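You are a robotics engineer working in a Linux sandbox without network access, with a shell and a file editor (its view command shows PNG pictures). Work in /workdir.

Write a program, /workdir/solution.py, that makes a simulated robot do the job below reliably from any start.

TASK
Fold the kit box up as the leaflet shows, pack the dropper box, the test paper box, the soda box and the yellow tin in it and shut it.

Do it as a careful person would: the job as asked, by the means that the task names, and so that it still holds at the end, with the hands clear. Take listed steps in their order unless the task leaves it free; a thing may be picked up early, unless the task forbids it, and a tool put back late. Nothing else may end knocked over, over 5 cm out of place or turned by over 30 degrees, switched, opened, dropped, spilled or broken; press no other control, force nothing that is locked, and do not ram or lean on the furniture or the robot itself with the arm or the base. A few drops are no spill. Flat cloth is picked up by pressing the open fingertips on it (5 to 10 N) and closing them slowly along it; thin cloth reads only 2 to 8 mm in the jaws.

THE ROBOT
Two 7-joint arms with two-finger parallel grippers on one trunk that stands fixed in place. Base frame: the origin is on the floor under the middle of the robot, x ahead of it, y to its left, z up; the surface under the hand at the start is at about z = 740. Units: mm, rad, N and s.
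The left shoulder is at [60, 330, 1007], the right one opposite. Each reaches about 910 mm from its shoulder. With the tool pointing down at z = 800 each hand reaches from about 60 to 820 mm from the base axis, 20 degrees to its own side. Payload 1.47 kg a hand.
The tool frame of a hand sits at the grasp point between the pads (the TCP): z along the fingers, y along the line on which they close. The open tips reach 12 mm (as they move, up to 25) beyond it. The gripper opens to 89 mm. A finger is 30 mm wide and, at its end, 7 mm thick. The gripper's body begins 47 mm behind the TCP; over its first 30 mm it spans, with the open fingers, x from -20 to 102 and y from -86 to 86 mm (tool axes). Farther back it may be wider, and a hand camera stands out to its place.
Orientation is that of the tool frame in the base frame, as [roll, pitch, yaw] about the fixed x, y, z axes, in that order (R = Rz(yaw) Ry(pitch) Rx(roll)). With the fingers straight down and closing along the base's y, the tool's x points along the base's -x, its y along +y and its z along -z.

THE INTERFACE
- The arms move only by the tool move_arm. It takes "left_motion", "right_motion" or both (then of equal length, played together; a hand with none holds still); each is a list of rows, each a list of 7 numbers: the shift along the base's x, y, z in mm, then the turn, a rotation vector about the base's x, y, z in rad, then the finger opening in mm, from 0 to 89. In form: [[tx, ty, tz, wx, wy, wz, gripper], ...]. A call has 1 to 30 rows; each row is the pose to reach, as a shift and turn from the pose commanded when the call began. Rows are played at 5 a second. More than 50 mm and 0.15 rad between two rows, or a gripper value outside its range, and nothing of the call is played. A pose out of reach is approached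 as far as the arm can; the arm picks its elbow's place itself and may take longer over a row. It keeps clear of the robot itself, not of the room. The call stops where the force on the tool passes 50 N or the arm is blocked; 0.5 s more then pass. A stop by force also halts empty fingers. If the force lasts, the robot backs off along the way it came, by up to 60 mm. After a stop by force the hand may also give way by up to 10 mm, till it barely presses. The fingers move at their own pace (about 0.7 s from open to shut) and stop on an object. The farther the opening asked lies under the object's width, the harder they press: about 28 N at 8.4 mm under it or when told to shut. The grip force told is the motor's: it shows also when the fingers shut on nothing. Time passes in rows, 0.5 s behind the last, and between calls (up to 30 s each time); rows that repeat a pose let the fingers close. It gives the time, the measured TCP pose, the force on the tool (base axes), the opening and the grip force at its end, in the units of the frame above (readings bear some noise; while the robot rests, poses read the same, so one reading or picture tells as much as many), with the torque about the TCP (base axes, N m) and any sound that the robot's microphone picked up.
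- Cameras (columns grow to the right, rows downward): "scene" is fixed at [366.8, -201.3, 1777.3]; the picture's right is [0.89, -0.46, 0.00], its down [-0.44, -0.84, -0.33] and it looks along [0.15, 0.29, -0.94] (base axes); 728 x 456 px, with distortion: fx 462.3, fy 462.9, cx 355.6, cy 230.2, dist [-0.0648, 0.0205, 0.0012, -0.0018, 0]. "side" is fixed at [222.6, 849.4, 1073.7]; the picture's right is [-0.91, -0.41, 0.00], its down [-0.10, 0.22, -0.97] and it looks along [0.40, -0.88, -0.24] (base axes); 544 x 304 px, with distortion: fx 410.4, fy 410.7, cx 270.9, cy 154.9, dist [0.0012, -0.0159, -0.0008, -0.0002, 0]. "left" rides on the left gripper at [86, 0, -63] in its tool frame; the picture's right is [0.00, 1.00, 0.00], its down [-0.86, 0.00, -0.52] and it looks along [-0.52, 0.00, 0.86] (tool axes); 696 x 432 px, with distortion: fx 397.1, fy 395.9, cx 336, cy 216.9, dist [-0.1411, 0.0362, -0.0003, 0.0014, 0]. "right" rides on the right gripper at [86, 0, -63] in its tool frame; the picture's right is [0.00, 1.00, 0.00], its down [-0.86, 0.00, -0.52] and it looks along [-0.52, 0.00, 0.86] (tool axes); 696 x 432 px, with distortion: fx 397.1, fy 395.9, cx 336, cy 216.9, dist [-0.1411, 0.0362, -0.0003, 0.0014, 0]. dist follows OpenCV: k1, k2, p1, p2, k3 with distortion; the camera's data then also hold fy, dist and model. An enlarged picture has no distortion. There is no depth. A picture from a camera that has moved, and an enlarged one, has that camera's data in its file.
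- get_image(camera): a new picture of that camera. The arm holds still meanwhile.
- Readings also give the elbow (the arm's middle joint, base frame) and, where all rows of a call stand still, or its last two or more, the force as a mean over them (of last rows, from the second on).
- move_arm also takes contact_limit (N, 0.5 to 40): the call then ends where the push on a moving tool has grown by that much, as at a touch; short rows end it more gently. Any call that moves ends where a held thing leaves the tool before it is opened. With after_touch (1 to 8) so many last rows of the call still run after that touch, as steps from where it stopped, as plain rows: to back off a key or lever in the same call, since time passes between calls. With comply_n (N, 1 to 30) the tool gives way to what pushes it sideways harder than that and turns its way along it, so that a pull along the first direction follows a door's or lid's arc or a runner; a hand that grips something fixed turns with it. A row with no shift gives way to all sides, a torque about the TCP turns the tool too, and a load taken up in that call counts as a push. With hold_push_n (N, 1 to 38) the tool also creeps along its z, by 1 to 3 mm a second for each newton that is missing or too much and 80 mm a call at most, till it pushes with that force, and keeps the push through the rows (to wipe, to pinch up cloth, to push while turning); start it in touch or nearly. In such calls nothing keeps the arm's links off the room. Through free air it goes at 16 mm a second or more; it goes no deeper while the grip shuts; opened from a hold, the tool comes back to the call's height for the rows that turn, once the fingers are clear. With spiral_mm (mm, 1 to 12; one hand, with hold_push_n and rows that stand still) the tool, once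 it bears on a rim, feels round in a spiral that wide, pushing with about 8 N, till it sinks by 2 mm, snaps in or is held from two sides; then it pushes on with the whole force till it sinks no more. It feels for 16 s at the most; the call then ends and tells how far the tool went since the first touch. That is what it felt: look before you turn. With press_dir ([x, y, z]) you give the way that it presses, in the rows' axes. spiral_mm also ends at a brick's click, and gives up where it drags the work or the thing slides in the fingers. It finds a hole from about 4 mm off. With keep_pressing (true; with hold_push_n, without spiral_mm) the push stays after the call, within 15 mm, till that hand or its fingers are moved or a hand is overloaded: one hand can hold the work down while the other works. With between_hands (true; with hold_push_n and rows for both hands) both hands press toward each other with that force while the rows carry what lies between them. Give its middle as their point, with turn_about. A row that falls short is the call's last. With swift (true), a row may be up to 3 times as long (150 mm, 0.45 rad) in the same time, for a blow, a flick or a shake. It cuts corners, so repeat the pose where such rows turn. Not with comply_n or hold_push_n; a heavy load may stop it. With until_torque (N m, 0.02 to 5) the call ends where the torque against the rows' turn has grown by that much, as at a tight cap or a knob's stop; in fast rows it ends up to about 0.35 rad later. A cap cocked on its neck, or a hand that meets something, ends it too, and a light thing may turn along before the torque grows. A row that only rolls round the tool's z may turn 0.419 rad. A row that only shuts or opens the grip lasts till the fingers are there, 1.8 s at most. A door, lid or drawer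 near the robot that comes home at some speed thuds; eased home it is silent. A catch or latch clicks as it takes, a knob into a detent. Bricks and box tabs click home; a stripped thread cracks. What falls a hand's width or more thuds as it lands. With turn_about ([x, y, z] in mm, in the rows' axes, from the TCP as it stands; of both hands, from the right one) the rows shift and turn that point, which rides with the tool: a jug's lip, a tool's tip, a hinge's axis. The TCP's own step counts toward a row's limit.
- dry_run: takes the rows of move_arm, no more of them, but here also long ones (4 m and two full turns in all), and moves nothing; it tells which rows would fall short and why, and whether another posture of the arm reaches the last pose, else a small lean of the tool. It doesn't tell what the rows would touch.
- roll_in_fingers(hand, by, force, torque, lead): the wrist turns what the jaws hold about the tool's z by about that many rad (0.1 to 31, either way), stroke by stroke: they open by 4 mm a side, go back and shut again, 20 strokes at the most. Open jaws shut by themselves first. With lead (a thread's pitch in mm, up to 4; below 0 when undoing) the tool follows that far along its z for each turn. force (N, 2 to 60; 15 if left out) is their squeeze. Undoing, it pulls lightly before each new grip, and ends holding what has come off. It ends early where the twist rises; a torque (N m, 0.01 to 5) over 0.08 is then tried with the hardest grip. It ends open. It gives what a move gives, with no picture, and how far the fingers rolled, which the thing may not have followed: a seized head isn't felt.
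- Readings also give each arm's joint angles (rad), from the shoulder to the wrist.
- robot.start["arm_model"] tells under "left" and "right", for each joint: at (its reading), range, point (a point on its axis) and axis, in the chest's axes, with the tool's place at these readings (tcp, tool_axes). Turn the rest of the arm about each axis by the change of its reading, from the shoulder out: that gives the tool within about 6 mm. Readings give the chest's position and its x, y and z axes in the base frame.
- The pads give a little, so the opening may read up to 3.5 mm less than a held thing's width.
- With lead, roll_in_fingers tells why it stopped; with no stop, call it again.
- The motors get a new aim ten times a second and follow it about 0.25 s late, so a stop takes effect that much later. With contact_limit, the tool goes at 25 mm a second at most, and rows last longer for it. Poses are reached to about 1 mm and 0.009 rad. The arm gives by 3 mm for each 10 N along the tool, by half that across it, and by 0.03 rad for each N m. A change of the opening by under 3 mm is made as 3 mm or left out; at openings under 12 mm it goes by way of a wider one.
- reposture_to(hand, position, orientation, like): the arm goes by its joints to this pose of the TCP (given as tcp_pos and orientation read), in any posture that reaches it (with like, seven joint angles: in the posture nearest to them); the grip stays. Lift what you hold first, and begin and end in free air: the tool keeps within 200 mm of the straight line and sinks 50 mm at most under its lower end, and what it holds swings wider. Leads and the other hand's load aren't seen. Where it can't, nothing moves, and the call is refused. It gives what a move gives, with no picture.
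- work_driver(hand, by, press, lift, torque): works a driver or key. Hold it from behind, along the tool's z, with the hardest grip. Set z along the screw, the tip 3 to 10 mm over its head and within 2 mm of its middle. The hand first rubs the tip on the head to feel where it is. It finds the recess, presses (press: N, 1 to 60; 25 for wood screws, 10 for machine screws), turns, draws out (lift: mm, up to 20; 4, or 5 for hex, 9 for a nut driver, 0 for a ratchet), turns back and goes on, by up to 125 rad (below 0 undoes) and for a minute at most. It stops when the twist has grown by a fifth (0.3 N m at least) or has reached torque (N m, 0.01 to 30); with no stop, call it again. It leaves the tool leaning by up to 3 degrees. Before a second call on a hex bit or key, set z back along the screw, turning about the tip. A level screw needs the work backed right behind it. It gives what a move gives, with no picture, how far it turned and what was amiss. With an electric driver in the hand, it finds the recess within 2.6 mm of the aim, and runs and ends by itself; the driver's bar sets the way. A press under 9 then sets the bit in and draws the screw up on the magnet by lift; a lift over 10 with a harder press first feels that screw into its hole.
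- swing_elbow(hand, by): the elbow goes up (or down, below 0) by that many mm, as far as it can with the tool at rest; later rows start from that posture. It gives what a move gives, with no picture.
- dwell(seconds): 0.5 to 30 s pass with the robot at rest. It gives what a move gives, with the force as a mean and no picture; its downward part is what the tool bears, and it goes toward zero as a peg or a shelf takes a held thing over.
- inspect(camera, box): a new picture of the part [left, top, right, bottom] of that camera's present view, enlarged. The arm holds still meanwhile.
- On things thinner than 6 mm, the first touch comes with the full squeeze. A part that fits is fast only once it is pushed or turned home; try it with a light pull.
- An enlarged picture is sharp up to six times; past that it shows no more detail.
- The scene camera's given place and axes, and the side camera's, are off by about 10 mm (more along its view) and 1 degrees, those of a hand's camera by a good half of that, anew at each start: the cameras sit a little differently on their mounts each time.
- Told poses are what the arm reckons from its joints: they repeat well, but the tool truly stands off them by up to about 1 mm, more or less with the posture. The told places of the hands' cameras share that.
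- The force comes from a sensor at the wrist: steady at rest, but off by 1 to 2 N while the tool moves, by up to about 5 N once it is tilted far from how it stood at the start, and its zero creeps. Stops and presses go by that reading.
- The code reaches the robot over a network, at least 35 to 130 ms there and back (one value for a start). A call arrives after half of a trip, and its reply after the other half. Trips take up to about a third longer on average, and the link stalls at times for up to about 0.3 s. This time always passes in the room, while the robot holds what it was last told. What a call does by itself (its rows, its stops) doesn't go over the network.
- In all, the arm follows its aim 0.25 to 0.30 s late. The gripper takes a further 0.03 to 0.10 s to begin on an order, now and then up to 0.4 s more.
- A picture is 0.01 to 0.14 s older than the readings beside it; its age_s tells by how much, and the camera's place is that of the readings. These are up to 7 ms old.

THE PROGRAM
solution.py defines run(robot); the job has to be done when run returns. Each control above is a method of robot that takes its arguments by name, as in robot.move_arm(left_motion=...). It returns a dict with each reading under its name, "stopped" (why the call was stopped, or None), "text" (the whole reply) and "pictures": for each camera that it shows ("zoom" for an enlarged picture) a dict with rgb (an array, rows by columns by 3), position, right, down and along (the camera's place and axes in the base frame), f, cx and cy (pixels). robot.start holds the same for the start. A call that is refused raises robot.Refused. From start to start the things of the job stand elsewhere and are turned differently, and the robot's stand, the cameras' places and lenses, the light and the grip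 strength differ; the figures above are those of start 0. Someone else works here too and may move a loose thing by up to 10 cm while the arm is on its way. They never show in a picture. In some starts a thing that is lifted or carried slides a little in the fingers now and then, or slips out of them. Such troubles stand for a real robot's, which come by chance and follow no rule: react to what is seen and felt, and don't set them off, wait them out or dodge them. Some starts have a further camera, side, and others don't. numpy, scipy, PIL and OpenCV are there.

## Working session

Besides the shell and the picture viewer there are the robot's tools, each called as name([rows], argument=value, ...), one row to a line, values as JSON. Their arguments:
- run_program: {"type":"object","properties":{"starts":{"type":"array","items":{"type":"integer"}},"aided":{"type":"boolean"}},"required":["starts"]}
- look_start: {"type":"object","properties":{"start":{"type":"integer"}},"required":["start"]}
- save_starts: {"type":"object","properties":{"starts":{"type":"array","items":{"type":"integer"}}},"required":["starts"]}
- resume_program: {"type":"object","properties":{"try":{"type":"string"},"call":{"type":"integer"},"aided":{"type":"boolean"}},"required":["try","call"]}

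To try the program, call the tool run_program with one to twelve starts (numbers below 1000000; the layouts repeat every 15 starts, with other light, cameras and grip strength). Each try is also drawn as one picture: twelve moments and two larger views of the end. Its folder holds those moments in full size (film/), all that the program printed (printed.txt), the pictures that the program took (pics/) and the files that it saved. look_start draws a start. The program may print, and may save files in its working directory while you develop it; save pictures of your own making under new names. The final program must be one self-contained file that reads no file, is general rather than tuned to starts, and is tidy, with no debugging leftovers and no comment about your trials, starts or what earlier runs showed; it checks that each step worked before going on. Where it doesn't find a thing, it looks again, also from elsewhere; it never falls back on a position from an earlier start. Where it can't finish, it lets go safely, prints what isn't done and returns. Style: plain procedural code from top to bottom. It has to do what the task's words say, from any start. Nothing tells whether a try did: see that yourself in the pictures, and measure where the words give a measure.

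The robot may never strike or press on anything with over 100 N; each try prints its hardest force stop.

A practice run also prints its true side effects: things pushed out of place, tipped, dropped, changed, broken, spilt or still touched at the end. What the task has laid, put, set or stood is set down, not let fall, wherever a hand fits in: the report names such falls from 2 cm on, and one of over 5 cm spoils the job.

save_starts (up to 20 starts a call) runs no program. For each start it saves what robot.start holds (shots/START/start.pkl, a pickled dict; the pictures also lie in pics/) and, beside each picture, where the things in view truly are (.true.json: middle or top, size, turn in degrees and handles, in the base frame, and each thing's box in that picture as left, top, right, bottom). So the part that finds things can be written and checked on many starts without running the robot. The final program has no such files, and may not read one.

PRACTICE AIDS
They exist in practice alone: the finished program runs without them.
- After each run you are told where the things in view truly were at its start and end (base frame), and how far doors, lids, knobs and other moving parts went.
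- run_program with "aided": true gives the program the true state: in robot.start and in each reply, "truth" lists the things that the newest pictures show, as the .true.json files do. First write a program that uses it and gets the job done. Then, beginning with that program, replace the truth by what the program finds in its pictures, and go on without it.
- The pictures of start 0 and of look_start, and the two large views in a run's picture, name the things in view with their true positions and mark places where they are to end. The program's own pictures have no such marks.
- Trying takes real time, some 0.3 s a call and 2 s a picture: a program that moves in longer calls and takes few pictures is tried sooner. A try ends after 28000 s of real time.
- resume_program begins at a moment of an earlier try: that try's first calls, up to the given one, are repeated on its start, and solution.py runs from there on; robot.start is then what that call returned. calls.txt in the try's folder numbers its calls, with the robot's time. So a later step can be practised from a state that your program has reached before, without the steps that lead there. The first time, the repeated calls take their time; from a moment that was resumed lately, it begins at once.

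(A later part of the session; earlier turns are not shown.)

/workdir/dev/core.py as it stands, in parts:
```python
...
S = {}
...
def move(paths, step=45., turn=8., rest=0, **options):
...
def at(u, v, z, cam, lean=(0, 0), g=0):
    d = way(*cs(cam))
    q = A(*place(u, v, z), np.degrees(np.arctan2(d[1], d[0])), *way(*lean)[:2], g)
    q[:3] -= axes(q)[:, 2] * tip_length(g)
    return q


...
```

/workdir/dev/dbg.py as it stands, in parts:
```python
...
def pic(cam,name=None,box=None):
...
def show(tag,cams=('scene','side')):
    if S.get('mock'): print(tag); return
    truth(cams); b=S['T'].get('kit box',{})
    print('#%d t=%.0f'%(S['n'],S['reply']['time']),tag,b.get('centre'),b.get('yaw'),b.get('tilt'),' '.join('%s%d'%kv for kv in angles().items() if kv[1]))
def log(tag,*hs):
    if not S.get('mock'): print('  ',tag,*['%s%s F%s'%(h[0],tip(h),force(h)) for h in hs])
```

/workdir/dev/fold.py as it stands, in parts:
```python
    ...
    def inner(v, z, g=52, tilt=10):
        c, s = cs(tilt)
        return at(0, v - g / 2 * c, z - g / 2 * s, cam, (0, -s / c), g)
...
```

```bash
cd /workdir && cat dev/fold.py && cat dev/x1.py && cat dev/x2.py && cat dev/mock.py && cat dev/mont.py && ls runs | tail -30
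```

```text
DOWN = [0, 0, -1]
HIGH = 95


def feel_down(hand, depth, limit=2.5):
    return move({hand: [shifted(hand, A(0, 0, -depth))]}, step=1.5, contact_limit=limit)


def lift_off(hand, height=HIGH):
    """Ends a press and rises straight up."""
    move({hand: [shifted(hand, A(0, 0, 40))]}, step=15, rest=2)
    rebase(hand)
    move({hand: [shifted(hand, A(0, 0, max(height - tip(hand)[2], 0)))]})


def hold_down(hand, u, v, cam, lean, push=27):
    move({hand: [at(u, v, HIGH, cam, lean), at(u, v, 16, cam, lean)]}, rest=1)
    feel_down(hand, 18)
    move({hand: [S['aim'][hand]]}, rest=4, hold_push_n=push, keep_pressing=True, press_dir=DOWN)
    S['push'] = push
    log('hold', hand)


def brace(hand, d, amount=4):
    """Shifts the holding hand until it pulls the card along d with so many newtons."""
    error = force(hand)[:2] + amount * A(*d)
    move({hand: [shifted(hand, way(*np.clip(error / 1.3, -14, 14)))]}, step=2.5, rest=3,
         hold_push_n=S['push'], keep_pressing=True, press_dir=DOWN)
    log('brace', hand)


def finger(hinge, d, s, z, cam, g, tilt=0):
    """The open hand with the pad edge of its outer finger s out from a hinge."""
    c, n = cs(tilt)
    return at(*(A(*hinge) + A(*d) * (s - g / 2 * c)), z + g / 2 * n, cam, A(*d) * n / c, g)


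def reach_of(hand, hinge, d, g, tilt):
    c, n = cs(tilt)
    t = tip(hand)
    return A((t[:2] - hinge) @ A(*d) + g / 2 * c, t[2] - g / 2 * n)


GAP, TILT = 52, 6


def crease(hand, hinge, d, width, cam, angle, push=10):
    """Lifts a flat panel by its edge, gets behind it and folds it to the angle. Returns its hinge as felt."""
    hinge, d = A(*hinge), A(*d)
    pose = lambda s, z: finger(hinge, d, s, z, cam, GAP, TILT)
    where = lambda tag: print('   ', tag, reach_of(hand, hinge, d, GAP, TILT), force(hand)) if not S.get('mock') else 0
    move({hand: [pose(width + 6, HIGH), pose(width + 6, 7)]}, rest=2)
    feel_down(hand, 10, 2)
    z0 = reach_of(hand, hinge, d, GAP, TILT)[1]
    where('table')
    sink = 0.7 + 2.2 * max(d[0], 0)
    move({hand: [pose(width + 6, z0 - 0.7), pose(width + 1, z0 - 0.7), pose(width - 6, z0 - sink)]}, step=3, rest=1)
    for a in (0, 15, 30, 48):
        c, s = cs(a)
        c8, s8 = cs(max(a - 8, 0))
        move({hand: [pose(width * c - 6, z0 + width * s - sink + 0.7 * (a > 0))]}, step=3, rest=3 if a == 0 else 1,
             hold_push_n=push, keep_pressing=True, press_dir=(-way(*d * c8, s8)).tolist())
        where('lift %d' % a)
        if a == 0:
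            felt = reach_of(hand, hinge, d, GAP, TILT)[0] - width
    move({hand: [shifted(hand, way(*d * 40))]}, step=10, rest=1)
    rebase(hand)
    show('lifted')
    if not S.get('mock'): hinge = hinge + d * felt

    def behind(a):
        c, s = cs(a)
        if a < 90:
            return pose(width * c + 1.5 * s - np.interp(a, (40, 80), (4, 0)), max(width * s - 12, z0 + 2))
        r = width - 10
        return pose(r * c + 1.5 * s, 1.5 + r * s - 1.5 * c)
    move({hand: [pose(width + 8, 30), pose(width + 8, z0 + 2)]}, step=15, rest=1)
    move({hand: [behind(a) for a in np.linspace(18, angle, 14)]}, step=6, rest=1)
    where('over')
    rebase(hand)
    move({hand: [behind(angle)]}, step=3, rest=2)
    where('over')
    show('held')
    return hinge


def let_go(hand, hinge, d, width, cam):
    path = [(-4, width - 10), (10, width - 10), (28, width + 12), (28, HIGH)]
    move({hand: [finger(hinge, d, s, z, cam, GAP, TILT) for s, z in path]}, step=14, rest=1)
    rebase(hand)


def fold_ear(hand, side, end, angle, seconds):
    cam, lean = 90 * end, (0, 0.2 * end)

    def pose(e, z=10, out=0):
        c, s = cs(e)
        u = 81.5 - 32 * s + 1.5 * c + np.clip(30 * c, -7, 7) + out
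        v = 83 + 32 * c + 1.5 * s + 15
        return at(side * u, end * v, z, cam, lean)
    move({hand: [pose(0, HIGH, 36), pose(0, 22, 36), pose(0, 10, 28)]})
    move({hand: [pose(e) for e in np.linspace(0, angle, 12)]}, step=8, rest=2)
    log('ear', hand)
    show('held')
    if seconds: dwell(seconds)
    move({hand: [pose(e) for e in np.linspace(angle, 60, 5)] + [pose(60, HIGH)]}, step=20)


def drag(x, y, yaw):
    spots = {S['F']: (0, -40, -90, (0, -0.2)), S['L']: (0, 220, 90, (0, 0.2))}
    poses = lambda z: {h: at(u, v, z, cam, lean) for h, (u, v, cam, lean) in spots.items()}
    move({h: [poses(150)[h], poses(14)[h]] for h in spots}, rest=1)
    press = dict(hold_push_n=7, keep_pressing=True, press_dir=DOWN)
    for h in spots:
        feel_down(h, 16)
    move({h: [S['aim'][h]] for h in spots}, rest=3, **press)
    log('press', *spots)
    first = poses(0)
    set_box(x, y, yaw)
    paths = {}
    for h, q in poses(0).items():
        d = q - first[h]
        d[3] = (d[3] + 180) % 360 - 180
        paths[h] = [S['aim'][h] + d]
    move(paths, step=8, turn=3, rest=2, **press)
    log('dragged', *spots)
    move({h: [shifted(h, A(0, 0, 60))] for h in spots}, step=15, rest=2)
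    for h in spots:
        rebase(h)


def roll_front(hand):
    cam = 0
    hinge = crease(hand, (0, -138.3), (0, -1), 48.2, cam, 90, push=8)
    v0 = hinge[1]
    move({hand: [at(0, v0 + 20, 30, cam, g=44), at(0, v0 + 10, 22, cam, g=24), at(0, v0, 20, cam, g=6), at(0, v0, 20, cam, g=0)]}, step=4, rest=2)
    log('pinched %.1f' % S['reply'][hand + '_gripper_width'], hand); show('pinched')
    rise = lambda a: at(0, v0 + 51.7 * (1 - cs(a)[0]), 20 + 50 * cs(a)[1], cam)
    move({hand: [rise(a) for a in np.linspace(0, 88, 9)]}, step=6, rest=2)
    log('raised', hand); show('raised')
    move({hand: [at(0, v0 + 50, 70, cam, g=70)]}, rest=2)
    move({hand: [at(0, v0 + 50, 125, cam, g=70)]}, rest=2)
    rebase(hand)


def lock_front(hand):
    cam = 0

    def inner(v, z, g=52, tilt=10):
        c, s = cs(tilt)
        return at(0, v - g / 2 * c, z - g / 2 * s, cam, (0, -s / c), g)
    move({hand: [inner(-170, 130), inner(-165, 64)]})
    move({hand: [inner(*p) for p in ((-125, 68), (-95, 80), (-72, 77), (-61, 64), (-56, 52))]}, step=7, rest=1)
    log('rolled %.1f' % S['reply'][hand + '_gripper_width'], hand); show('rolled')
    move({hand: [inner(-55, 50, 34)]}, step=2, rest=2)
    log('backed', hand); show('backed')
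    move({hand: [inner(-55, 38, 34, 6), inner(-57, 22, 32, 0)]}, step=4, rest=1)
    log('down %.1f' % S['reply'][hand + '_gripper_width'], hand); show('down')
    for v, z, g in ((-62, 21, 27), (-68, 22, 21), (-73, 23, 16), (-77, 23, 11)):
        move({hand: [inner(v, z, g, 0)]}, step=2, rest=2)
        log('closing %.1f' % S['reply'][hand + '_gripper_width'], hand); show('closing')
    move({hand: [at(0, -83, 22, cam, g=0)]}, rest=4)
    log('pinch %.1f' % S['reply'][hand + '_gripper_width'], hand); show('pinch')
    move({hand: [at(0, -83, 12, cam, g=0)]}, step=2, rest=2)
    log('seat %.1f' % S['reply'][hand + '_gripper_width'], hand); show('seat')
    move({hand: [at(0, -83, 20, cam, g=60)]}, rest=3)
    show('locked?')


def raise_lid(hand):
    cam = 0

    def on_flap(a, g, out=0):
        c, s = cs(a)
        return at(0, 86.5 + 211 * c - (20 + out) * s, 1.5 + 211 * s + (20 + out) * c, cam, (0, -s / c), g)
    move({hand: [on_flap(0, 44, 70), on_flap(0, 44), on_flap(0, 0)]}, step=25, rest=3)
    log('pinch %.1f' % S['reply'][hand + '_gripper_width'], hand)
    move({hand: [on_flap(a, 0) for a in np.linspace(0, 40, 9)]}, step=20, rest=1)
    log('lid', hand); show('lid')
    move({hand: [on_flap(40, 70), on_flap(40, 70, 40)]}, step=15, rest=1)
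    show('lid let go')
    move({hand: [at(0, 350, 190, cam, g=52)]})

    def behind(a, out=0):
        c, s = cs(a)
        return finger((0, 86.5), (0, 1), 211 * c + 1.5 * s - 3 + out, 211 * s - 22, cam, GAP, TILT)
    move({hand: [behind(16, 25)]})
    move({hand: [behind(a) for a in np.linspace(16, 94, 14)]}, step=20, rest=1)
    log('lid up', hand); show('lid up')
    dwell(6)
    move({hand: [behind(a) for a in np.linspace(94, 50, 6)] + [behind(50, 30), at(0, 290, 240, cam)]}, step=30)
    show('lid rest')


def shut(F, L):
    def back(a):
        c, s = cs(a)
        return at(0, 86.5 + 186 * c + 16, 186 * s, 90, (0, 0.7))

    def top(b, r=135):
        c, s = cs(b)
        lean = np.interp(b, (0, 60), (0.7, 0.25))
        return at(0, 86.5 - r * s + 1.5 * c + 14 * np.clip(3 * c, 0, 1), 50.2 + r * c + 1.5 * s + 2, 90, (0, lean))
    move({L: [at(0, 300, 220, 90, (0, 0.7)), back(38)], F: [at(0, -90, 130, 0, (0, -0.7)), at(0, -80, 64, 0, (0, -0.7))]}, rest=1)
    feel_down(F, 14, 3)
    move({F: [shifted(F, A(0, 0, -2))]}, rest=1)
    log('steady', F)
    move({L: [back(a) for a in np.linspace(38, 88, 8)] + [top(b) for b in (0, 10, 20)]}, step=20, rest=1)
    log('20', F, L); show('20')
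    for b0, b1 in ((20, 40), (40, 55), (55, 65)):
        move({L: [top(b) for b in np.linspace(b0, b1, 4)[1:]]}, step=12, rest=1)
        log(b1, F, L); show(b1)
    zoom('side', place(0, 0, 50), 200, 'e')
    move({F: [at(0, -100, 66, 0, (0, -0.7)), at(0, -106, 50, 0, (0, -0.7)), at(0, -104, 30, 0, (0, -0.7))]}, step=10)
    for b0, b1 in ((65, 74), (74, 80), (80, 86), (86, 92)):
        move({L: [top(b) for b in np.linspace(b0, b1, 3)[1:]]}, step=6, rest=1)
        log(b1, F, L); show(b1)
        if force(L)[2] > 15: break
    zoom('side', place(0, 0, 50), 200, 'f')
    dwell(10)
    move({L: [shifted(L, A(0, 0, 100))], F: [at(0, -160, 130, 0)]}, step=20)
    show('shut?'); dwell(20); show('shut?')


def run(robot):
    begin(robot); true_box()
    F,L=S['F'],S['L']; m=S['mirror']
    move({F:[at(0,-150,200,-90)],L:[at(0,300,200,90)]})
    drag(S.get('xc',585),-63*m,0 if m>0 else 180)
    move({F:[at(0,-200,150,-90)],L:[at(0,220,150,90)]})
    show('dragged'); true_box(False)
    hold_down(L,0,35,90,(0,0.5))
    for side,sec in ((1,6),(-1,10)):
        brace(L,(side,0))
        true_box()
        h=crease(F,(81.5*side,-35),(side,0),46.5,-90,141)
        dwell(sec)
        let_go(F,h,(side,0),46.5,-90)
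        show('rest'); log('holder',L)
    true_box(False)
    for side,sec in ((-1,4),(1,8)):
        fold_ear(F,side,-1,152,sec); show('ear')
    move({F:[at(0,-150,150,-90)]})
    brace(L,(0,-1),2); true_box()
    zoom('side',place(0,0,20),220,'d')
    roll_front(F)
    lift_off(L)
    move({F:[at(0,-250,200,0)],L:[at(0,300,200,90)]})
    zoom('scene',place(0,0,20),300,'a'); zoom('side',place(0,0,20),220,'b')


def run(robot):
    begin(robot); true_box()
    F,L=S['F'],S['L']; m=S['mirror']
    if S.get('mock'): move({F:[at(0,-150,200,0)],L:[at(0,35,9,90,(0,.5))]})
    lock_front(F)
    if not S.get('mock') and angles().get('IW',0)<75:
        move({F:[shifted(F,A(0,0,90))]}); return
    move({F:[at(0,-83,14,0,g=0)]},rest=3)
    lift_off(L)
    for side in (-1,1):
        fold_ear(L,side,1,152,4); show('ear')
    move({F:[at(0,-83,14,0,g=30),at(0,-83,HIGH,0,g=30)],L:[at(0,300,HIGH,90)]})
    move({F:[at(0,-83,130,-90,(0,-0.5))]})
    hold_down(F,0,175,-90,(0,-0.5))
    for side in (1,-1):
        brace(F,(side,0)); true_box()
        h=crease(L,(77*side,245),(side,0),38.7,90,115); dwell(5)
        let_go(L,h,(side,0),38.7,90); show('wing')
    brace(F,(0,1)); true_box()
    move({L:[at(0,340,HIGH,45)]})
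    h=crease(L,(0,297.4),(0,1),37,0,163); dwell(6)
    let_go(L,h,(0,1),37,0); show('flap')
    lift_off(F,130)
    true_box()
    hold_down(F,0,0,-90,(0,-0.3),12)
    raise_lid(L)
    lift_off(F,130); true_box()
    zoom('side',place(0,60,60),260,'d')
    shut(F,L)
    move({F:[at(0,-250,200,0)],L:[at(0,300,200,90)]})
    zoom('scene',place(0,0,20),300,'a'); zoom('side',place(0,0,20),220,'b')
"""offline reach / clearance check: python dev/mock.py [xc] [mirror]; runs solution.run with an ideal robot"""
import sys,pickle,numpy as np
sys.path.insert(0,'/workdir/dev'); sys.path.insert(0,'/workdir')
from kin import fk,ik,rv,AM
from scipy.spatial.transform import Rotation as Rot
def spheres(g):
    w=g/2; t=np.sqrt(55**2-(g/2-9)**2)-29.9; L=[]
    for s in (1,-1):
        L+=[(x,s*(w+3.5),t-z,4.5) for x in(-10,0,10) for z in (4,14,24,34)]+[(0,s*(w+7),t-z,6) for z in (16,28,40)]
        L+=[(0,s*(22+w*0.6),-28,15),(0,s*(35+w*0.4),-45,15),(0,s*25,-72,28),(0,s*15,-105,36)]
    L+=[(0,0,-135,40),(0,0,-170,43),(0,0,-210,46),(0,0,-245,46),(90,0,-83,22),(65,0,-103,13),(-42,0,-102,25)]
    return np.array(L,float)
def cloud(h,q,p,R,g):
    s=spheres(g); C=np.c_[p+s[:,:3]@R.T,s[:,3]]
    _,_,P,Z=fk(h,q); top=p-R[:,2]*245
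    ex=[np.r_[a+(b-a)*k,r] for a,b,r in((top,P[5],48),(P[5],P[3],48),(P[3],P[1],55)) for k in np.linspace(0,1,7)]
    return np.vstack([C,ex])
class Refused(Exception): pass
class Mock:
    Refused=Refused
    def __init__(s,shot=5):
        d=pickle.load(open(f'/workdir/shots/{shot}/start.pkl','rb'))
        s.q={h:np.array(d[h+'_joint angles']) for h in('left','right')}
        s.p={h:np.array(d[h+'_tcp_pos']) for h in s.q}; s.R={h:Rot.from_euler('xyz',d[h+'_orientation']).as_matrix() for h in s.q}
        s.g={h:89. for h in s.q}; s.t=0; s.n=0; s.start=s.reply(); s.q0={h:s.q[h].copy() for h in s.q}
    def reply(s,stopped=None):
        r=dict(stopped=stopped,text='',time=s.t,pictures={k:None for k in('left','right','scene','side','zoom')})
        for h in s.q:
            r[h+'_tcp_pos']=s.p[h].tolist(); r[h+'_orientation']=Rot.from_matrix(s.R[h]).as_euler('xyz').tolist()
            r[h+'_wrist_force']=[0,0,0]; r[h+'_ft_torque']=[0,0,0]; r[h+'_gripper_width']=s.g[h]
        return r
    def get_image(s,**k): return s.reply()
    def inspect(s,**k): return s.reply()
    def dwell(s,seconds): s.t+=seconds; return s.reply()
    def move_arm(s,left_motion=None,right_motion=None,**kw):
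        s.n+=1; M={h:m for h,m in(('left',left_motion),('right',right_motion)) if m}
        p0={h:s.p[h].copy() for h in M}; R0={h:s.R[h].copy() for h in M}; worst=(1e9,); err=(0,); low=(1e9,); lim=(9,)
        for i in range(len(next(iter(M.values())))):
            for h,m in M.items():
                p=p0[h]+m[i][:3]; R=rv(m[i][3:6])@R0[h]
                assert np.linalg.norm(p-s.p[h])<=50.01 and Rot.from_matrix(R@s.R[h].T).magnitude()<=0.15,('row too long',s.n,i,np.linalg.norm(p-s.p[h]),Rot.from_matrix(R@s.R[h].T).magnitude())
                s.p[h],s.R[h],s.g[h]=p,R,m[i][6]
                q=s.q[h].copy(); q[2]*=0.9
                s.q[h],ep,er=ik(h,q,p,R); err=max(err,(ep+er*100,h,i))
                mg=np.minimum(s.q[h]-AM[h]['range'][:,0],AM[h]['range'][:,1]-s.q[h]); lim=min(lim,(mg.min(),h,int(mg.argmin())+1))
            a,b=[cloud(h,s.q[h],s.p[h],s.R[h],s.g[h]) for h in('left','right')]
            D=np.linalg.norm(a[:,None,:3]-b[None,:,:3],axis=2)-a[:,None,3]-b[None,:,3]
            k=np.unravel_index(D.argmin(),D.shape); worst=min(worst,(D.min(),int(k[0]),int(k[1]),i))
            for h,c in(('left',a),('right',b)):
                idx=[j for j in range(len(c)) if c[j,3]>10]; z=c[idx,2]-c[idx,3]-740; low=min(low,(z.min(),h,idx[int(z.argmin())]))
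            s.t+=0.2
        s.t+=0.6
        msg=[]
        if worst[0]<CLR: msg.append('CLEAR %.0f (l%d r%d row%d)'%worst)
        if err[0]>2: msg.append('REACH %.0f %s row%d'%err)
        if lim[0]<0.15: msg.append('LIMIT %.2f %s j%d'%lim)
        if low[0]<25: msg.append('LOW %.0f %s %d'%low)
        if msg: print('    call',s.n,*msg)
        return s.reply('changed by as much' if 'contact_limit' in kw else None)
CLR=20
if __name__=='__main__':
    import solution as s
    xc=float(sys.argv[1]) if len(sys.argv)>1 else 610; m=int(sys.argv[2]) if len(sys.argv)>2 else 1
    s.S['mock']=1; s.S['xc']=xc; s.set_box(xc,-73*m,0 if m>0 else 180); R=Mock(); s.run(R); print('time',R.t,'calls',R.n)
import sys,glob,os
from PIL import Image, ImageDraw
# usage: mont.py out cols width files...   (files relative to the last run folder unless they exist)
out,cols,w=sys.argv[1],int(sys.argv[2]),int(sys.argv[3])
d=os.environ.get('RUN') or sorted(glob.glob('/workdir/runs/*'))[-1]
fs=[]
for a in sys.argv[4:]:
    g=sorted(glob.glob(a)) or sorted(glob.glob(d+'/'+a)) or sorted(glob.glob(d+'/'+a+'.png'))
    fs+=[x for x in g if x.endswith('.png')]
ims=[Image.open(f).convert('RGB') for f in fs]
ims=[i.resize((w,int(i.height*w/i.width)),Image.LANCZOS) for i in ims]
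h=max(i.height for i in ims); rows=(len(ims)+cols-1)//cols
W=Image.new('RGB',(w*cols,h*rows)); D=ImageDraw.Draw(W)
for k,(i,f) in enumerate(zip(ims,fs)):
    W.paste(i,(w*(k%cols),h*(k//cols))); D.text((w*(k%cols)+3,h*(k//cols)+2),'/'.join(f.split('/')[-2:])[:-4],fill=(255,255,0))
W.save('/workdir/v/'+out+'.png'); print(d,len(fs),W.size)
002_start2
003_start4
004_start4
005_start4
006_start4
007_start4
008_start4
009_start4
010_start4
011_start4
012_start4
013_start4
014_start4
015_start4
016_start5
017_start5
018_start5
019_start5
020_start5
021_start5
022_start5
```

```bash
cd /workdir && cat runs/022_start5/printed.txt | tail -40; ls runs/022_start5 runs/022_start5/film runs/022_start5/pics | head -80; cat runs/020_start5/printed.txt | tail -70
```

```text
   rolled 52.4 l[  1.1 -78.8  51.6] F[-1.7  0.7  5.5]
#6 t=184 rolled [600.0, 73.0, 741.0] -179.0 0 sR85 sL84 fR106 fL108 bR-1 bL-1 FW91 WT72 IW11
   backed l[  0.9 -70.9  50.1] F[-1.5 -0.9  4.8]
#9 t=186 backed [600.0, 73.0, 741.0] -179.0 0 sR87 sL86 fR104 fL106 bR-1 bL-1 FW89 WT78 IW10
   #10 stopped: stopped in row 8 (left hand): the held thing left the tool; the commanded pose is now the measured one
   down 32.8 l[  0.9 -71.7  24.6] F[ 1.  -0.4  0.8]
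#12 t=189 down [600.0, 73.0, 741.0] -180.0 0 sR90 sL90 fR91 fL91 bR-1 bL-1 FW90 WT96 IW40
   closing 28.1 l[  0.8 -74.2  23.5] F[-0.6 -0.1  5.2]
#15 t=191 closing [600.0, 73.0, 741.0] -180.0 0 sR90 sL90 fR90 fL90 bR-1 bL-1 FW89 WT97 IW46
   closing 22.3 l[  0.8 -77.3  22.7] F[1.9 1.3 2.6]
#18 t=192 closing [600.0, 73.0, 741.0] -180.0 0 sR90 sL90 fR90 fL90 bR-1 bL-1 FW89 WT97 IW56
   closing 19.6 l[  0.6 -79.   22.6] F[2.3 2.2 1.3]
#21 t=194 closing [600.0, 73.0, 741.0] -179.0 0 sR90 sL90 fR90 fL90 bR-1 bL-1 FW89 WT96 IW63
   closing 18.7 l[  0.2 -79.5  22.8] F[2.3 4.  0.5]
#24 t=195 closing [600.0, 74.0, 741.0] -179.0 0 sR90 sL90 fR90 fL90 bR-1 bL-1 FW89 WT94 IW66
   pinch 18.4 l[  0.1 -79.7  22.9] F[0.9 3.5 2.1]
#27 t=198 pinch [600.0, 74.0, 741.0] -179.0 0 sR90 sL90 fR90 fL90 bR-1 bL-1 FW89 WT92 IW69
   seat 18.4 l[  0.1 -79.9  22.9] F[-7.4  0.6 20.7]
#30 t=200 seat [600.0, 74.0, 741.0] -179.0 0 sR90 sL90 fR90 fL90 bR-1 bL-1 FW89 WT91 IW70
#33 t=202 locked? [600.0, 74.0, 741.0] -179.0 0 sR89 sL89 fR89 fL89 bR-1 bL-1 FW87 WT85 IW55
runs/022_start5:
calls.txt
film
film.png
pics
printed.txt
solution.py

runs/022_start5/film:
00_175s.png
01_176s.png
02_184s.png
03_186s.png
04_189s.png
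05_191s.png
06_194s.png
07_196s.png
08_198s.png
09_200s.png
10_202s.png
11_204s.png

runs/022_start5/pics:
132_scene.json
132_scene.png
133_side.json
133_side.png
136_scene.json
136_scene.png
137_side.json
137_side.png
139_scene.json
139_scene.png
140_side.json
140_side.png
142_scene.json
142_scene.png
143_side.json
143_side.png
145_scene.json
145_scene.png
146_side.json
146_side.png
148_scene.json
148_scene.png
149_side.json
149_side.png
151_scene.json
151_scene.png
152_side.json
152_side.png
154_scene.json
154_scene.png
155_side.json
155_side.png
157_scene.json
157_scene.png
158_side.json
158_side.png
160_scene.json
160_scene.png
161_side.json
161_side.png
163_scene.json
163_scene.png
164_side.json
164_side.png
   press l[  1.4 -40.1   5.6] F[-1.6 -0.8  7.1] r[  0.5 221.1   5.7] F[-2.5  1.2  7.9]
   dragged l[  3.  -41.7   5.7] F[ 0.8 -2.8  7.2] r[  3.1 219.3   6. ] F[ 2.  -1.5  6.8]
#13 t=23 dragged [600.0, 73.0, 742.0] -180.0 0 
   hold r[ 2.8 33.8  9.3] F[-8.7  3.6 26.5]
   brace r[ 2.8 33.8  9.3] F[-1.8 -1.1 27. ]
    table [52.  1.] [ 0.2  0.2 -0.1]
    lift 0 [44.9  2.5] [ 7.7 -0.3 -0.2]
    lift 15 [42.6 12.6] [ 8.7  0.  -2.7]
    lift 30 [33.4 23.4] [ 0.1 -0.1 -0.5]
    lift 48 [ 8.  21.5] [0.1 0.1 0. ]
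   #27 SHORT left 24.3
#29 t=46 lifted [601.0, 74.0, 741.0] -179.0 0 sL6
    over [-24.   29.7] [1.8 0.  4.9]
    over [-27.6  26.9] [1.8 0.  5.6]
#34 t=55 held [600.0, 75.0, 741.0] -178.0 0 sL135 fL-1 bL-1
#38 t=66 rest [600.0, 75.0, 741.0] -178.0 0 sL79 fL-1 bL-1
   holder r[-2.4 34.1  9.2] F[-4.6 -0.2 27.3]
   brace r[-2.6 34.2  9.3] F[ 6.  -3.5 26.5]
    table [52.4  0.9] [ 0.  -0.1  0.2]
    lift 0 [46.7  0.4] [-7.2  0.5  4.1]
    lift 15 [45.8  8.7] [-7.4  0.6 -2. ]
    lift 30 [41.1 19.3] [-8.9  0.4 -1.4]
    lift 48 [30.7 33.3] [-9.9 -1.7  3. ]
#51 t=83 lifted [601.0, 74.0, 741.0] -179.0 0 sR17 sL79 fL-1 bL-1
    over [-26.7  28.2] [-2.3  0.4  3.9]
    over [-27.9  27.1] [-2.9  1.2  5.8]
#56 t=92 held [601.0, 73.0, 741.0] -179.0 0 sR136 sL79 fR-2 fL-1 bR-2 bL-1
#60 t=106 rest [601.0, 73.0, 741.0] -179.0 0 sR81 sL79 fR-1 fL-1 bR-1 bL-1
   holder r[-0.5 35.9  9.4] F[ 4.7 -1.6 27.4]
   ear l[-57.9 -70.1   9.7] F[ 0.6 -0.2  0.1]
#64 t=112 held [601.0, 73.0, 741.0] -179.0 0 sR78 sL79 fR146 fL-1 bR-1 bL-1
#68 t=120 ear [600.0, 73.0, 741.0] -179.0 0 sR78 sL79 fR85 bR-1 bL-1
   ear l[ 57.5 -69.6   9.2] F[-0.9 -0.2  0. ]
#72 t=126 held [600.0, 73.0, 741.0] -179.0 0 sR78 sL77 fR85 fL147 bR-1 bL-1
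#76 t=138 ear [600.0, 73.0, 741.0] -180.0 0 sR78 sL77 fR85 fL87 bR-1 bL-1
   brace r[-1.6 34.8  9.3] F[-1.5  2.6 27.8]
    table [53.9  0.8] [-0.3  0.1  0. ]
    lift 0 [47.9  0.3] [-0.6 -8.   2.2]
    lift 15 [46.6 13. ] [ 0.7 -7.9  0.4]
    lift 30 [42.9 25.2] [-0.  -9.2  1.5]
    lift 48 [34.4 38.5] [-0.8 -8.5  3. ]
#92 t=158 lifted [600.0, 73.0, 741.0] -180.0 0 sR78 sL77 fR85 fL87 bR-1 bL-1 WT5
    over [ 3.9 40.1] [ 0.3 -2.7  1. ]
    over [ 2.1 40.9] [ 1.8 -3.6  0.9]
#97 t=165 held [600.0, 73.0, 741.0] -180.0 0 sR78 sL77 fR85 fL87 bR-1 bL-1 FW8 WT64 IW11
   pinched 2.9 l[  -1.4 -135.7   19.7] F[-1.1  0.6  0.7]
#100 t=169 pinched [600.0, 73.0, 741.0] -180.0 0 sR78 sL77 fR85 fL87 bR-1 bL-1 FW3 WT76 IW10
   raised l[ -1.  -88.4  69.5] F[-0.8 -3.5 -5.4]
#103 t=173 raised [600.0, 73.0, 743.0] -180.0 1 sR78 sL77 fR88 fL88 bR-1 bL-1 FW86 WT10 IW-7 BW2
#107 t=176 let go [600.0, 73.0, 741.0] -179.0 0 sR78 sL77 fR85 fL87 bR-1 bL-1 FW41 WT36 IW1
   up l[ -1.1 -92.5  79.6] F[-0.8 -0.8  0.6]
#112 t=181 up [600.0, 73.0, 741.0] -179.0 0 sR78 sL77 fR85 fL87 bR-1 bL-1 FW72 WT46 IW2
   roll l[ -1.  -69.8  78.1] F[ 0.1 -0.5  1.5]
#115 t=183 roll [600.0, 73.0, 741.0] -179.0 0 sR78 sL77 fR86 fL87 bR-1 bL-1 FW77 WT58 IW5
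   roll l[ -0.9 -57.5  65.4] F[-0.7  0.2  4.6]
#118 t=185 roll [600.0, 73.0, 741.0] -179.0 0 sR80 sL80 fR97 fL99 bR-1 bL-1 FW82 WT69 IW10
   roll l[ -1.  -53.7  54.4] F[-1.4  1.5  6. ]
#121 t=187 roll [600.0, 73.0, 741.0] -179.0 0 sR86 sL86 fR100 fL102 bR-1 bL-1 FW83 WT80 IW13
   open l[ -0.8 -74.9  52.3] F[0.5 0.5 3.3]
#124 t=190 open [600.0, 73.0, 741.0] -179.0 0 sR88 sL88 fR92 fL94 bR-1 bL-1 FW78 WT89 IW11
   down l[ -0.5 -72.3  47.3] F[-9.4 -2.5 20.3]
#127 t=192 down [600.0, 73.0, 741.0] -180.0 0 sR90 sL91 fR100 fL102 bR-1 bL-1 FW91 WT91 IW7
   down l[  2.1 -80.5  23.8] F[ -2.5 -10.7  13.9]
#130 t=194 down [601.0, 73.0, 741.0] -180.0 0 sR90 sL90 fR92 fL92 bR-1 bL-1 FW91 WT97 IW60
   pinch 39.2 l[  2.1 -80.4  22.7] F[-2.7 -2.  12.8]
#133 t=197 pinch [601.0, 73.0, 741.0] -180.0 0 sR90 sL90 fR92 fL92 bR-1 bL-1 FW91 WT96 IW60
   #134 stopped: stopped in row 4 (left hand): the held thing left the tool; the commanded pose is now the measured one
#136 t=200 locked? [600.0, 73.0, 741.0] -180.0 0 sR81 sL80 fR85 fL87 bR-1 bL-1 FW52 WT55 IW33
   #137 SHORT right 21.0
```

View /workdir/start0/pics/000_scene.png

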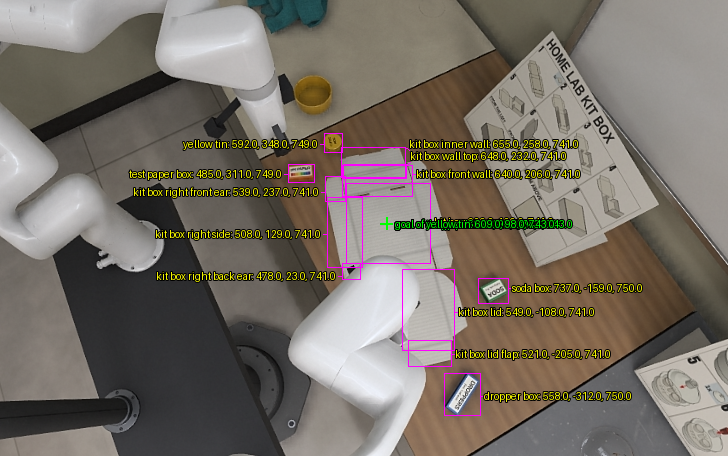

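```bash
cd /workdir && python - <<'E'
import re
s=open('dev/fold.py').read()
a=s.index("    move({hand: [inner(-55, 38, 34, 6), inner(-57, 22, 32, 0)]}")
b=s.index("def raise_lid")
new='''    move({hand: [inner(-55, 38, 34, 6), inner(-54, 26, 35, 0), inner(-57, 16, 36, -8)]}, step=4, turn=3, rest=1)
    log('down %.1f' % S['reply'][hand + '_gripper_width'], hand); show('down')
    for v, z, g, t in ((-64.5, 12.5, 28.5, -8), (-71, 13, 20, -5), (-76, 13, 13, -2)):
        move({hand: [inner(v, z, g, t)]}, step=2, rest=2)
        log('closing %.1f' % S['reply'][hand + '_gripper_width'], hand); show('closing')
        pic(S['L'], 'c%d' % g)
    move({hand: [at(0, -83, 13, cam, g=0)]}, rest=4)
    log('pinch %.1f' % S['reply'][hand + '_gripper_width'], hand); show('pinch')
    pic(S['L'], 'd')
    move({hand: [at(0, -83, 9, cam, g=0)]}, step=2, rest=2)
    log('seat %.1f' % S['reply'][hand + '_gripper_width'], hand); show('seat')
    move({hand: [at(0, -83, 20, cam, g=60)]}, rest=3)
    show('locked?')
    pic(S['L'], 'e')


'''
open('dev/fold.py','w').write(s[:a]+new+s[b:])
s=open('dev/core.py').read()
E
cat dev/core.py dev/dbg.py dev/fold.py dev/x2.py > solution.py; python dev/mock.py 600 -1 | head -40
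```

```text
rolled
backed
down
closing
closing
closing
pinch
seat
locked?
held
ear
held
ear
lifted
held
wing
lifted
held
wing
lifted
held
flap
lid
lid let go
lid up
lid rest
20
40
55
65
74
80
86
92
shut?
shut?
time 263.5999999999965 calls 94
```

resume_program(try="020_start5", call=105, aided=true)

```text
start 5: the program ran to its end; ended at 459 s after 196 calls; force stops 0; side effects: none; picture: runs/023_start5/film.png
truly, at the start (base frame, mm): kit box middle [631.0, 114.0, 741.0], turned -177.0 degrees; dropper box middle [666.0, -342.0, 750.0], turned -174.0 degrees; kit box inside top [631.0, 112.0, 743.0], turned -177.0 degrees; test paper box middle [488.0, 331.0, 749.0], turned -132.0 degrees; soda box middle [462.0, -425.0, 750.0], turned -86.0 degrees; yellow tin middle [768.0, 315.0, 749.0], turned -132.0 degrees; kit box right front ear middle [520.0, 221.0, 741.0], turned to -0.0 degrees (shut 90.0, open 0.0); kit box right side middle [525.0, 109.0, 741.0], turned to 0.0 degrees (shut 90.0, open 0.0); kit box right lid wing middle [545.0, -110.0, 741.0], turned to 0.0 degrees (shut 90.0, open 0.0); kit box front wall middle [625.0, 224.0, 741.0], turned to -0.0 degrees (shut 90.0, open 0.0); kit box right back ear middle [530.0, -1.0, 741.0], turned to 0.0 degrees (shut 90.0, open 0.0); kit box wall top middle [624.0, 252.0, 741.0], turned to -0.0 degrees (shut 90.0, open 0.0); kit box inner wall middle [623.0, 279.0, 741.0], turned to 0.0 degrees (shut 90.0, open 0.0); kit box lid flap middle [646.0, -203.0, 741.0], turned to 0.0 degrees (shut 90.0, open 0.0); kit box lid middle [641.0, -102.0, 741.0], turned to 0.0 degrees (shut 90.0, open 0.0); kit box back wall middle [636.0, 3.0, 741.0], turned to -0.0 degrees (shut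 90.0, open 0.0)
truly, at the end (base frame, mm): kit box middle [600.0, 73.0, 741.0], turned -180.0 degrees; dropper box middle [666.0, -342.0, 750.0], turned -174.0 degrees; kit box inside top [600.0, 71.0, 743.0], turned -180.0 degrees; test paper box middle [488.0, 331.0, 749.0], turned -132.0 degrees; soda box middle [462.0, -425.0, 750.0], turned -86.0 degrees; yellow tin middle [768.0, 315.0, 749.0], turned -132.0 degrees; kit box lid flap middle [600.0, -220.0, 782.0], turned to 95.2 degrees (shut 90.0, open 0.0); kit box lid middle [600.0, -143.0, 755.0], turned to -1.4 degrees (shut 90.0, open 0.0); kit box right lid wing middle [515.0, -144.0, 771.0], turned to 62.6 degrees (shut 90.0, open 0.0); kit box left lid wing middle [686.0, -144.0, 771.0], turned to 62.9 degrees (shut 90.0, open 0.0); kit box wall top middle [600.0, 156.0, 790.0], turned to 79.7 degrees (shut 90.0, open 0.0); kit box front wall middle [600.0, 160.0, 766.0], turned to 89.5 degrees (shut 90.0, open 0.0); kit box inner wall middle [600.0, 153.0, 767.0], turned to 99.3 degrees (shut 90.0, open 0.0); kit box right front ear middle [547.0, 156.0, 766.0], turned to 89.6 degrees (shut 90.0, open 0.0); kit box left front ear middle [653.0, 156.0, 766.0], turned to 89.6 degrees (shut 90.0, open 0.0); peg pot middle [610.0, 491.0, 760.0], turned -90.0 degrees
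truly, parts that move: kit box right front ear turns from 90 (shut) to 0 (open) degrees: -0 at the start, -0 to 106.6 on the way, 89.6 at the end; kit box right side turns from 90 (shut) to 0 (open) degrees: 0 at the start, 0 to 90.1 on the way, 88.7 at the end; kit box right lid wing turns from 90 (shut) to 0 (open) degrees: 0 at the start, 0 to 108.9 on the way, 62.6 at the end; kit box front wall turns from 90 (shut) to 0 (open) degrees: -0 at the start, -0 to 91 on the way, 89.5 at the end; kit box right back ear turns from 90 (shut) to 0 (open) degrees: 0 at the start, -1 to 150.9 on the way, 87.8 at the end; kit box wall top turns from 90 (shut) to 0 (open) degrees: -0 at the start, -0 to 97.1 on the way, 79.7 at the end; kit box inner wall turns from 90 (shut) to 0 (open) degrees: 0 at the start, 0 to 108.8 on the way, 99.3 at the end; kit box lid flap turns from 90 (shut) to 0 (open) degrees: 0 at the start, 0 to 160.4 on the way, 95.2 at the end
er [-24.7  11.2] [ 1.  -0.2  3.7]
#122 t=338 held [604.0, 73.0, 742.0] -179.0 0 sR89 sL89 bR88 bL85 WT77 IW102 FL160 wR63 wL63
#126 t=347 flap [604.0, 73.0, 742.0] -179.0 0 sR89 sL89 bR88 bL85 WT77 IW102 FL95 wR63 wL63
   #127 SHORT left 24.9
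   hold l[ 1.7 -0.1  7.2] F[-4.1 -1.7 11.7]
   pinch 2.9 r[ -0.  297.9  20.9] F[ 0.8 -0.1  0.8]
   lid r[  0.2 235.7 151.9] F[-0.1 -0.7 -0.7]
#137 t=363 lid [601.0, 72.0, 741.0] 180.0 0 sR89 sL89 fR90 fL90 bR88 FW90 WT77 IW102 LID13 FL87
#140 t=366 lid let go [601.0, 73.0, 741.0] 180.0 0 sR89 sL89 fR90 fL90 bR88 bL85 FW90 WT77 IW102 BW6 LID-3
   lid up r[  0.1  44.5 190.9] F[-0.4  0.1  0.4]
#145 t=378 lid up [601.0, 73.0, 741.0] 180.0 0 sR89 sL89 fR90 fL90 bR88 bL85 FW90 WT77 IW102 BW7
#149 t=388 lid rest [601.0, 73.0, 741.0] 180.0 0 sR89 sL89 fR90 fL90 bR88 bL85 FW90 WT78 IW102 BW7
   steady l[  0.7 -79.7  54.1] F[-1.8 -0.3  3.1]
   20 l[  0.9 -79.6  54. ] F[-1.  -0.2  3. ] r[  0.2  56.  179. ] F[-0.4  0.4  0.1]
#161 t=404 20 [600.0, 73.0, 741.0] 180.0 0 sR89 sL89 fR90 fL90 bR88 bL85 FW90 WT79 IW100 BW7
   40 l[  0.9 -79.7  54. ] F[-1.4 -0.2  3.1] r[ -0.3  14.8 156. ] F[-0.4  0.2  0.2]
#164 t=407 40 [600.0, 73.0, 741.0] 180.0 0 sR89 sL89 fR90 fL90 bR88 bL85 FW90 WT79 IW100 BW7
   55 l[  0.9 -79.7  54. ] F[-1.4 -0.1  3.3] r[  0.4  -9.4 130.1] F[-0.4 -0.1  0.4]
#167 t=409 55 [600.0, 73.0, 741.0] 180.0 0 sR89 sL89 fR90 fL90 bR88 bL85 FW90 WT80 IW99 BW7
   65 l[  0.9 -79.7  54. ] F[-1.4 -0.3  3.2] r[  0.7 -21.1 110. ] F[-0.2  0.2  0.5]
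#170 t=411 65 [600.0, 73.0, 741.0] 180.0 0 sR89 sL89 fR90 fL90 bR88 bL85 FW90 WT80 IW99 BW7
   74 l[  -0.5 -103.5   29.5] F[-0.6 -0.2 -0.3] r[  0.3 -30.7  89.9] F[-0.4  0.1  0.3]
#175 t=415 74 [600.0, 73.0, 741.0] -180.0 0 sR89 sL89 fR90 fL90 bR88 bL85 FW90 WT80 IW99 BW7
   80 l[  -0.5 -103.6   29.5] F[-0.6 -0.3 -0.5] r[  0.2 -38.6  76.3] F[-0.5  0.3  0.6]
#178 t=417 80 [600.0, 73.0, 741.0] -180.0 0 sR89 sL89 fR90 fL90 bR88 bL85 FW90 WT80 IW99 BW7
   86 l[  -0.5 -103.6   29.5] F[-0.5 -0.2 -0.3] r[  0.7 -44.7  62.7] F[-0.6  0.4  0.5]
#181 t=419 86 [600.0, 73.0, 741.0] -180.0 0 sR89 sL89 fR90 fL90 bR88 bL85 FW90 WT80 IW99 BW7
   92 l[  -0.5 -103.6   29.5] F[-0.6 -0.2 -0.4] r[  0.2 -48.2  48.5] F[-0.2  0.1  0.5]
#184 t=421 92 [600.0, 73.0, 741.0] -180.0 0 sR89 sL89 fR90 fL90 bR88 bL85 FW90 WT80 IW99 BW7
#189 t=434 shut? [600.0, 73.0, 741.0] -180.0 0 sR89 sL89 fR90 fL90 bR88 bL85 FW90 WT80 IW99 BW7
#192 t=455 shut? [600.0, 73.0, 741.0] -180.0 0 sR89 sL89 fR90 fL90 bR88 bL85 FW90 WT80 IW99 BW7
```

```bash
cd /workdir && head -62 runs/023_start5/printed.txt; python dev/mont.py m 2 640 c28 c13 e d a b
```

```text
   rolled 52.4 l[  0.8 -79.1  50.6] F[-2.   0.7  6.1]
#6 t=183 rolled [600.0, 73.0, 741.0] -179.0 0 sR85 sL85 fR107 fL108 bR-1 bL-1 FW91 WT72 IW11
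   backed l[  0.6 -70.3  49.1] F[-1.7 -0.6  4.7]
#9 t=185 backed [600.0, 73.0, 741.0] -179.0 0 sR87 sL87 fR105 fL107 bR-1 bL-1 FW90 WT79 IW11
   down 36.0 l[  1.  -73.2  21. ] F[-0.5 -0.4  5.1]
#12 t=188 down [600.0, 73.0, 741.0] -180.0 0 sR90 sL90 fR91 fL91 bR-1 bL-1 FW90 WT97 IW45
   closing 30.1 l[  0.5 -76.9  15.2] F[2.1 1.1 1.5]
#15 t=190 closing [600.0, 73.0, 741.0] -180.0 0 sR90 sL90 fR90 fL90 bR-1 bL-1 FW90 WT96 IW58
   closing 22.3 l[  0.4 -79.4  15.6] F[-0.   2.1  3.3]
#19 t=193 closing [600.0, 73.0, 741.0] -180.0 0 sR89 sL89 fR90 fL90 bR-1 bL-1 FW90 WT85 IW78
   closing 16.0 l[  0.5 -80.5  16.1] F[-1.7  2.   6.1]
#23 t=195 closing [600.0, 73.0, 741.0] -180.0 0 sR88 sL88 fR90 fL90 bR-1 bL-1 FW90 WT73 IW97
   pinch 9.2 l[  0.8 -83.4  16.3] F[-1.2 -0.   5.8]
#27 t=197 pinch [600.0, 74.0, 741.0] -180.0 0 sR88 sL88 fR90 fL90 bR-1 bL-1 FW90 WT71 IW109
   seat 9.2 l[  0.8 -83.4  16.2] F[-5.6 -1.3 15.7]
#31 t=199 seat [600.0, 74.0, 741.0] -180.0 0 sR88 sL88 fR90 fL90 bR-1 bL-1 FW90 WT72 IW108
#34 t=201 locked? [600.0, 74.0, 741.0] -180.0 0 sR88 sL88 fR90 fL90 bR-1 bL-1 FW90 WT75 IW104
   #37 SHORT right 22.2
   ear r[-58.1  70.3  10. ] F[0.6 1.1 0. ]
#42 t=212 held [600.0, 73.0, 742.0] -180.0 0 sR89 sL89 fR90 fL90 bR151 bL-1 FW90 WT76 IW104
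#46 t=220 ear [601.0, 73.0, 742.0] -180.0 0 sR89 sL89 fR90 fL90 bR88 FW90 WT76 IW104
   ear r[57.9 70.2  9.9] F[-1.5  0.3 -0.1]
#50 t=227 held [602.0, 73.0, 742.0] -179.0 0 sR89 sL89 fR90 fL90 bR88 bL146 FW90 WT76 IW104
#54 t=234 ear [601.0, 73.0, 742.0] -179.0 0 sR89 sL89 fR90 fL90 bR88 bL85 FW90 WT76 IW104
   hold l[  4.5 177.3   9.2] F[-8.9 -6.2 26.2]
   brace l[  4.4 177.2   9.4] F[-1.   1.9 26.7]
    table [43.7  1. ] [-0.2 -0.4  0.4]
    lift 0 [36.9  1.2] [ 9.3 -0.2  0.2]
    lift 15 [34.2  9.4] [10.3  0.4 -2.3]
    lift 30 [29.7 19.1] [ 9.9  0.9 -0.4]
    lift 48 [21.3 29.9] [8.9 1.7 3.1]
#72 t=263 lifted [607.0, 71.0, 742.0] 179.0 0 sR89 sL89 bR88 bL85 IW102 wL21
    over [-8.7 29.5] [ 4.6 -1.8  0.1]
    over [-11.   29.2] [ 4.7 -2.5  0. ]
#77 t=270 held [607.0, 71.0, 742.0] 179.0 0 sR89 sL89 bR88 bL85 IW102 wL109
#81 t=278 wing [607.0, 71.0, 742.0] 179.0 0 sR89 sL89 bR88 bL85 IW102 wL63
   brace l[ -2.3 174.5   9.3] F[ 4.8  3.2 26.2]
    table [45.2  0.7] [-0.1 -0.1  0.2]
    lift 0 [38.2  0.5] [-9.3  1.   4.9]
    lift 15 [37.1  7.2] [-9.2  0.3 -2.2]
    lift 30 [32.7 15.8] [-11.    1.2  -1.1]
    lift 48 [23.9 27.6] [-10.9   1.7   3.5]
#94 t=295 lifted [604.0, 73.0, 742.0] -179.0 0 sR89 sL89 bR88 bL85 IW102 wR17 wL63
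    over [-9.  29.5] [-4.7 -0.8  2.8]
    over [-11.4  28.9] [-4.1 -2.2  4. ]
#99 t=302 held [604.0, 73.0, 742.0] -179.0 0 sR89 sL89 bR88 bL85 IW102 wR108 wL63
#103 t=310 wing [604.0, 73.0, 742.0] -179.0 0 sR89 sL89 bR88 bL85 IW102 wR63 wL63
   brace l[  0.8 173.1   9.1] F[-2.1 -5.1 27.4]
    table [42.5  1.1] [-0.2  0.1  0.4]
    lift 0 [37.9  0.7] [-1.1  9.9  1.5]
    lift 15 [36.4  9.7] [-0.1  9.7 -0.6]
    lift 30 [32.6 20. ] [-1.3  9.7  2.2]
    lift 48 [23.7 30.6] [-3.5  8.4  5.1]
#117 t=329 lifted [604.0, 73.0, 742.0] -179.0 0 sR89 sL89 bR88 bL85 IW102 FL21 wR63 wL63
    over [-25.6  13.2] [-0.4 -0.1  3.7]
    over [-24.7  11.2] [ 1.  -0.2  3.7]
#122 t=338 held [604.0, 73.0, 742.0] -179.0 0 sR89 sL89 bR88 bL85 WT77 IW102 FL160 wR63 wL63
#126 t=347 flap [604.0, 73.0, 742.0] -179.0 0 sR89 sL89 bR88 bL85 WT77 IW102 FL95 wR63 wL63
   #127 SHORT left 24.9
   hold l[ 1.7 -0.1  7.2] F[-4.1 -1.7 11.7]
   pinch 2.9 r[ -0.  297.9  20.9] F[ 0.8 -0.1  0.8]
   lid r[  0.2 235.7 151.9] F[-0.1 -0.7 -0.7]
/workdir/runs/023_start5 6 (1280, 1194)
```

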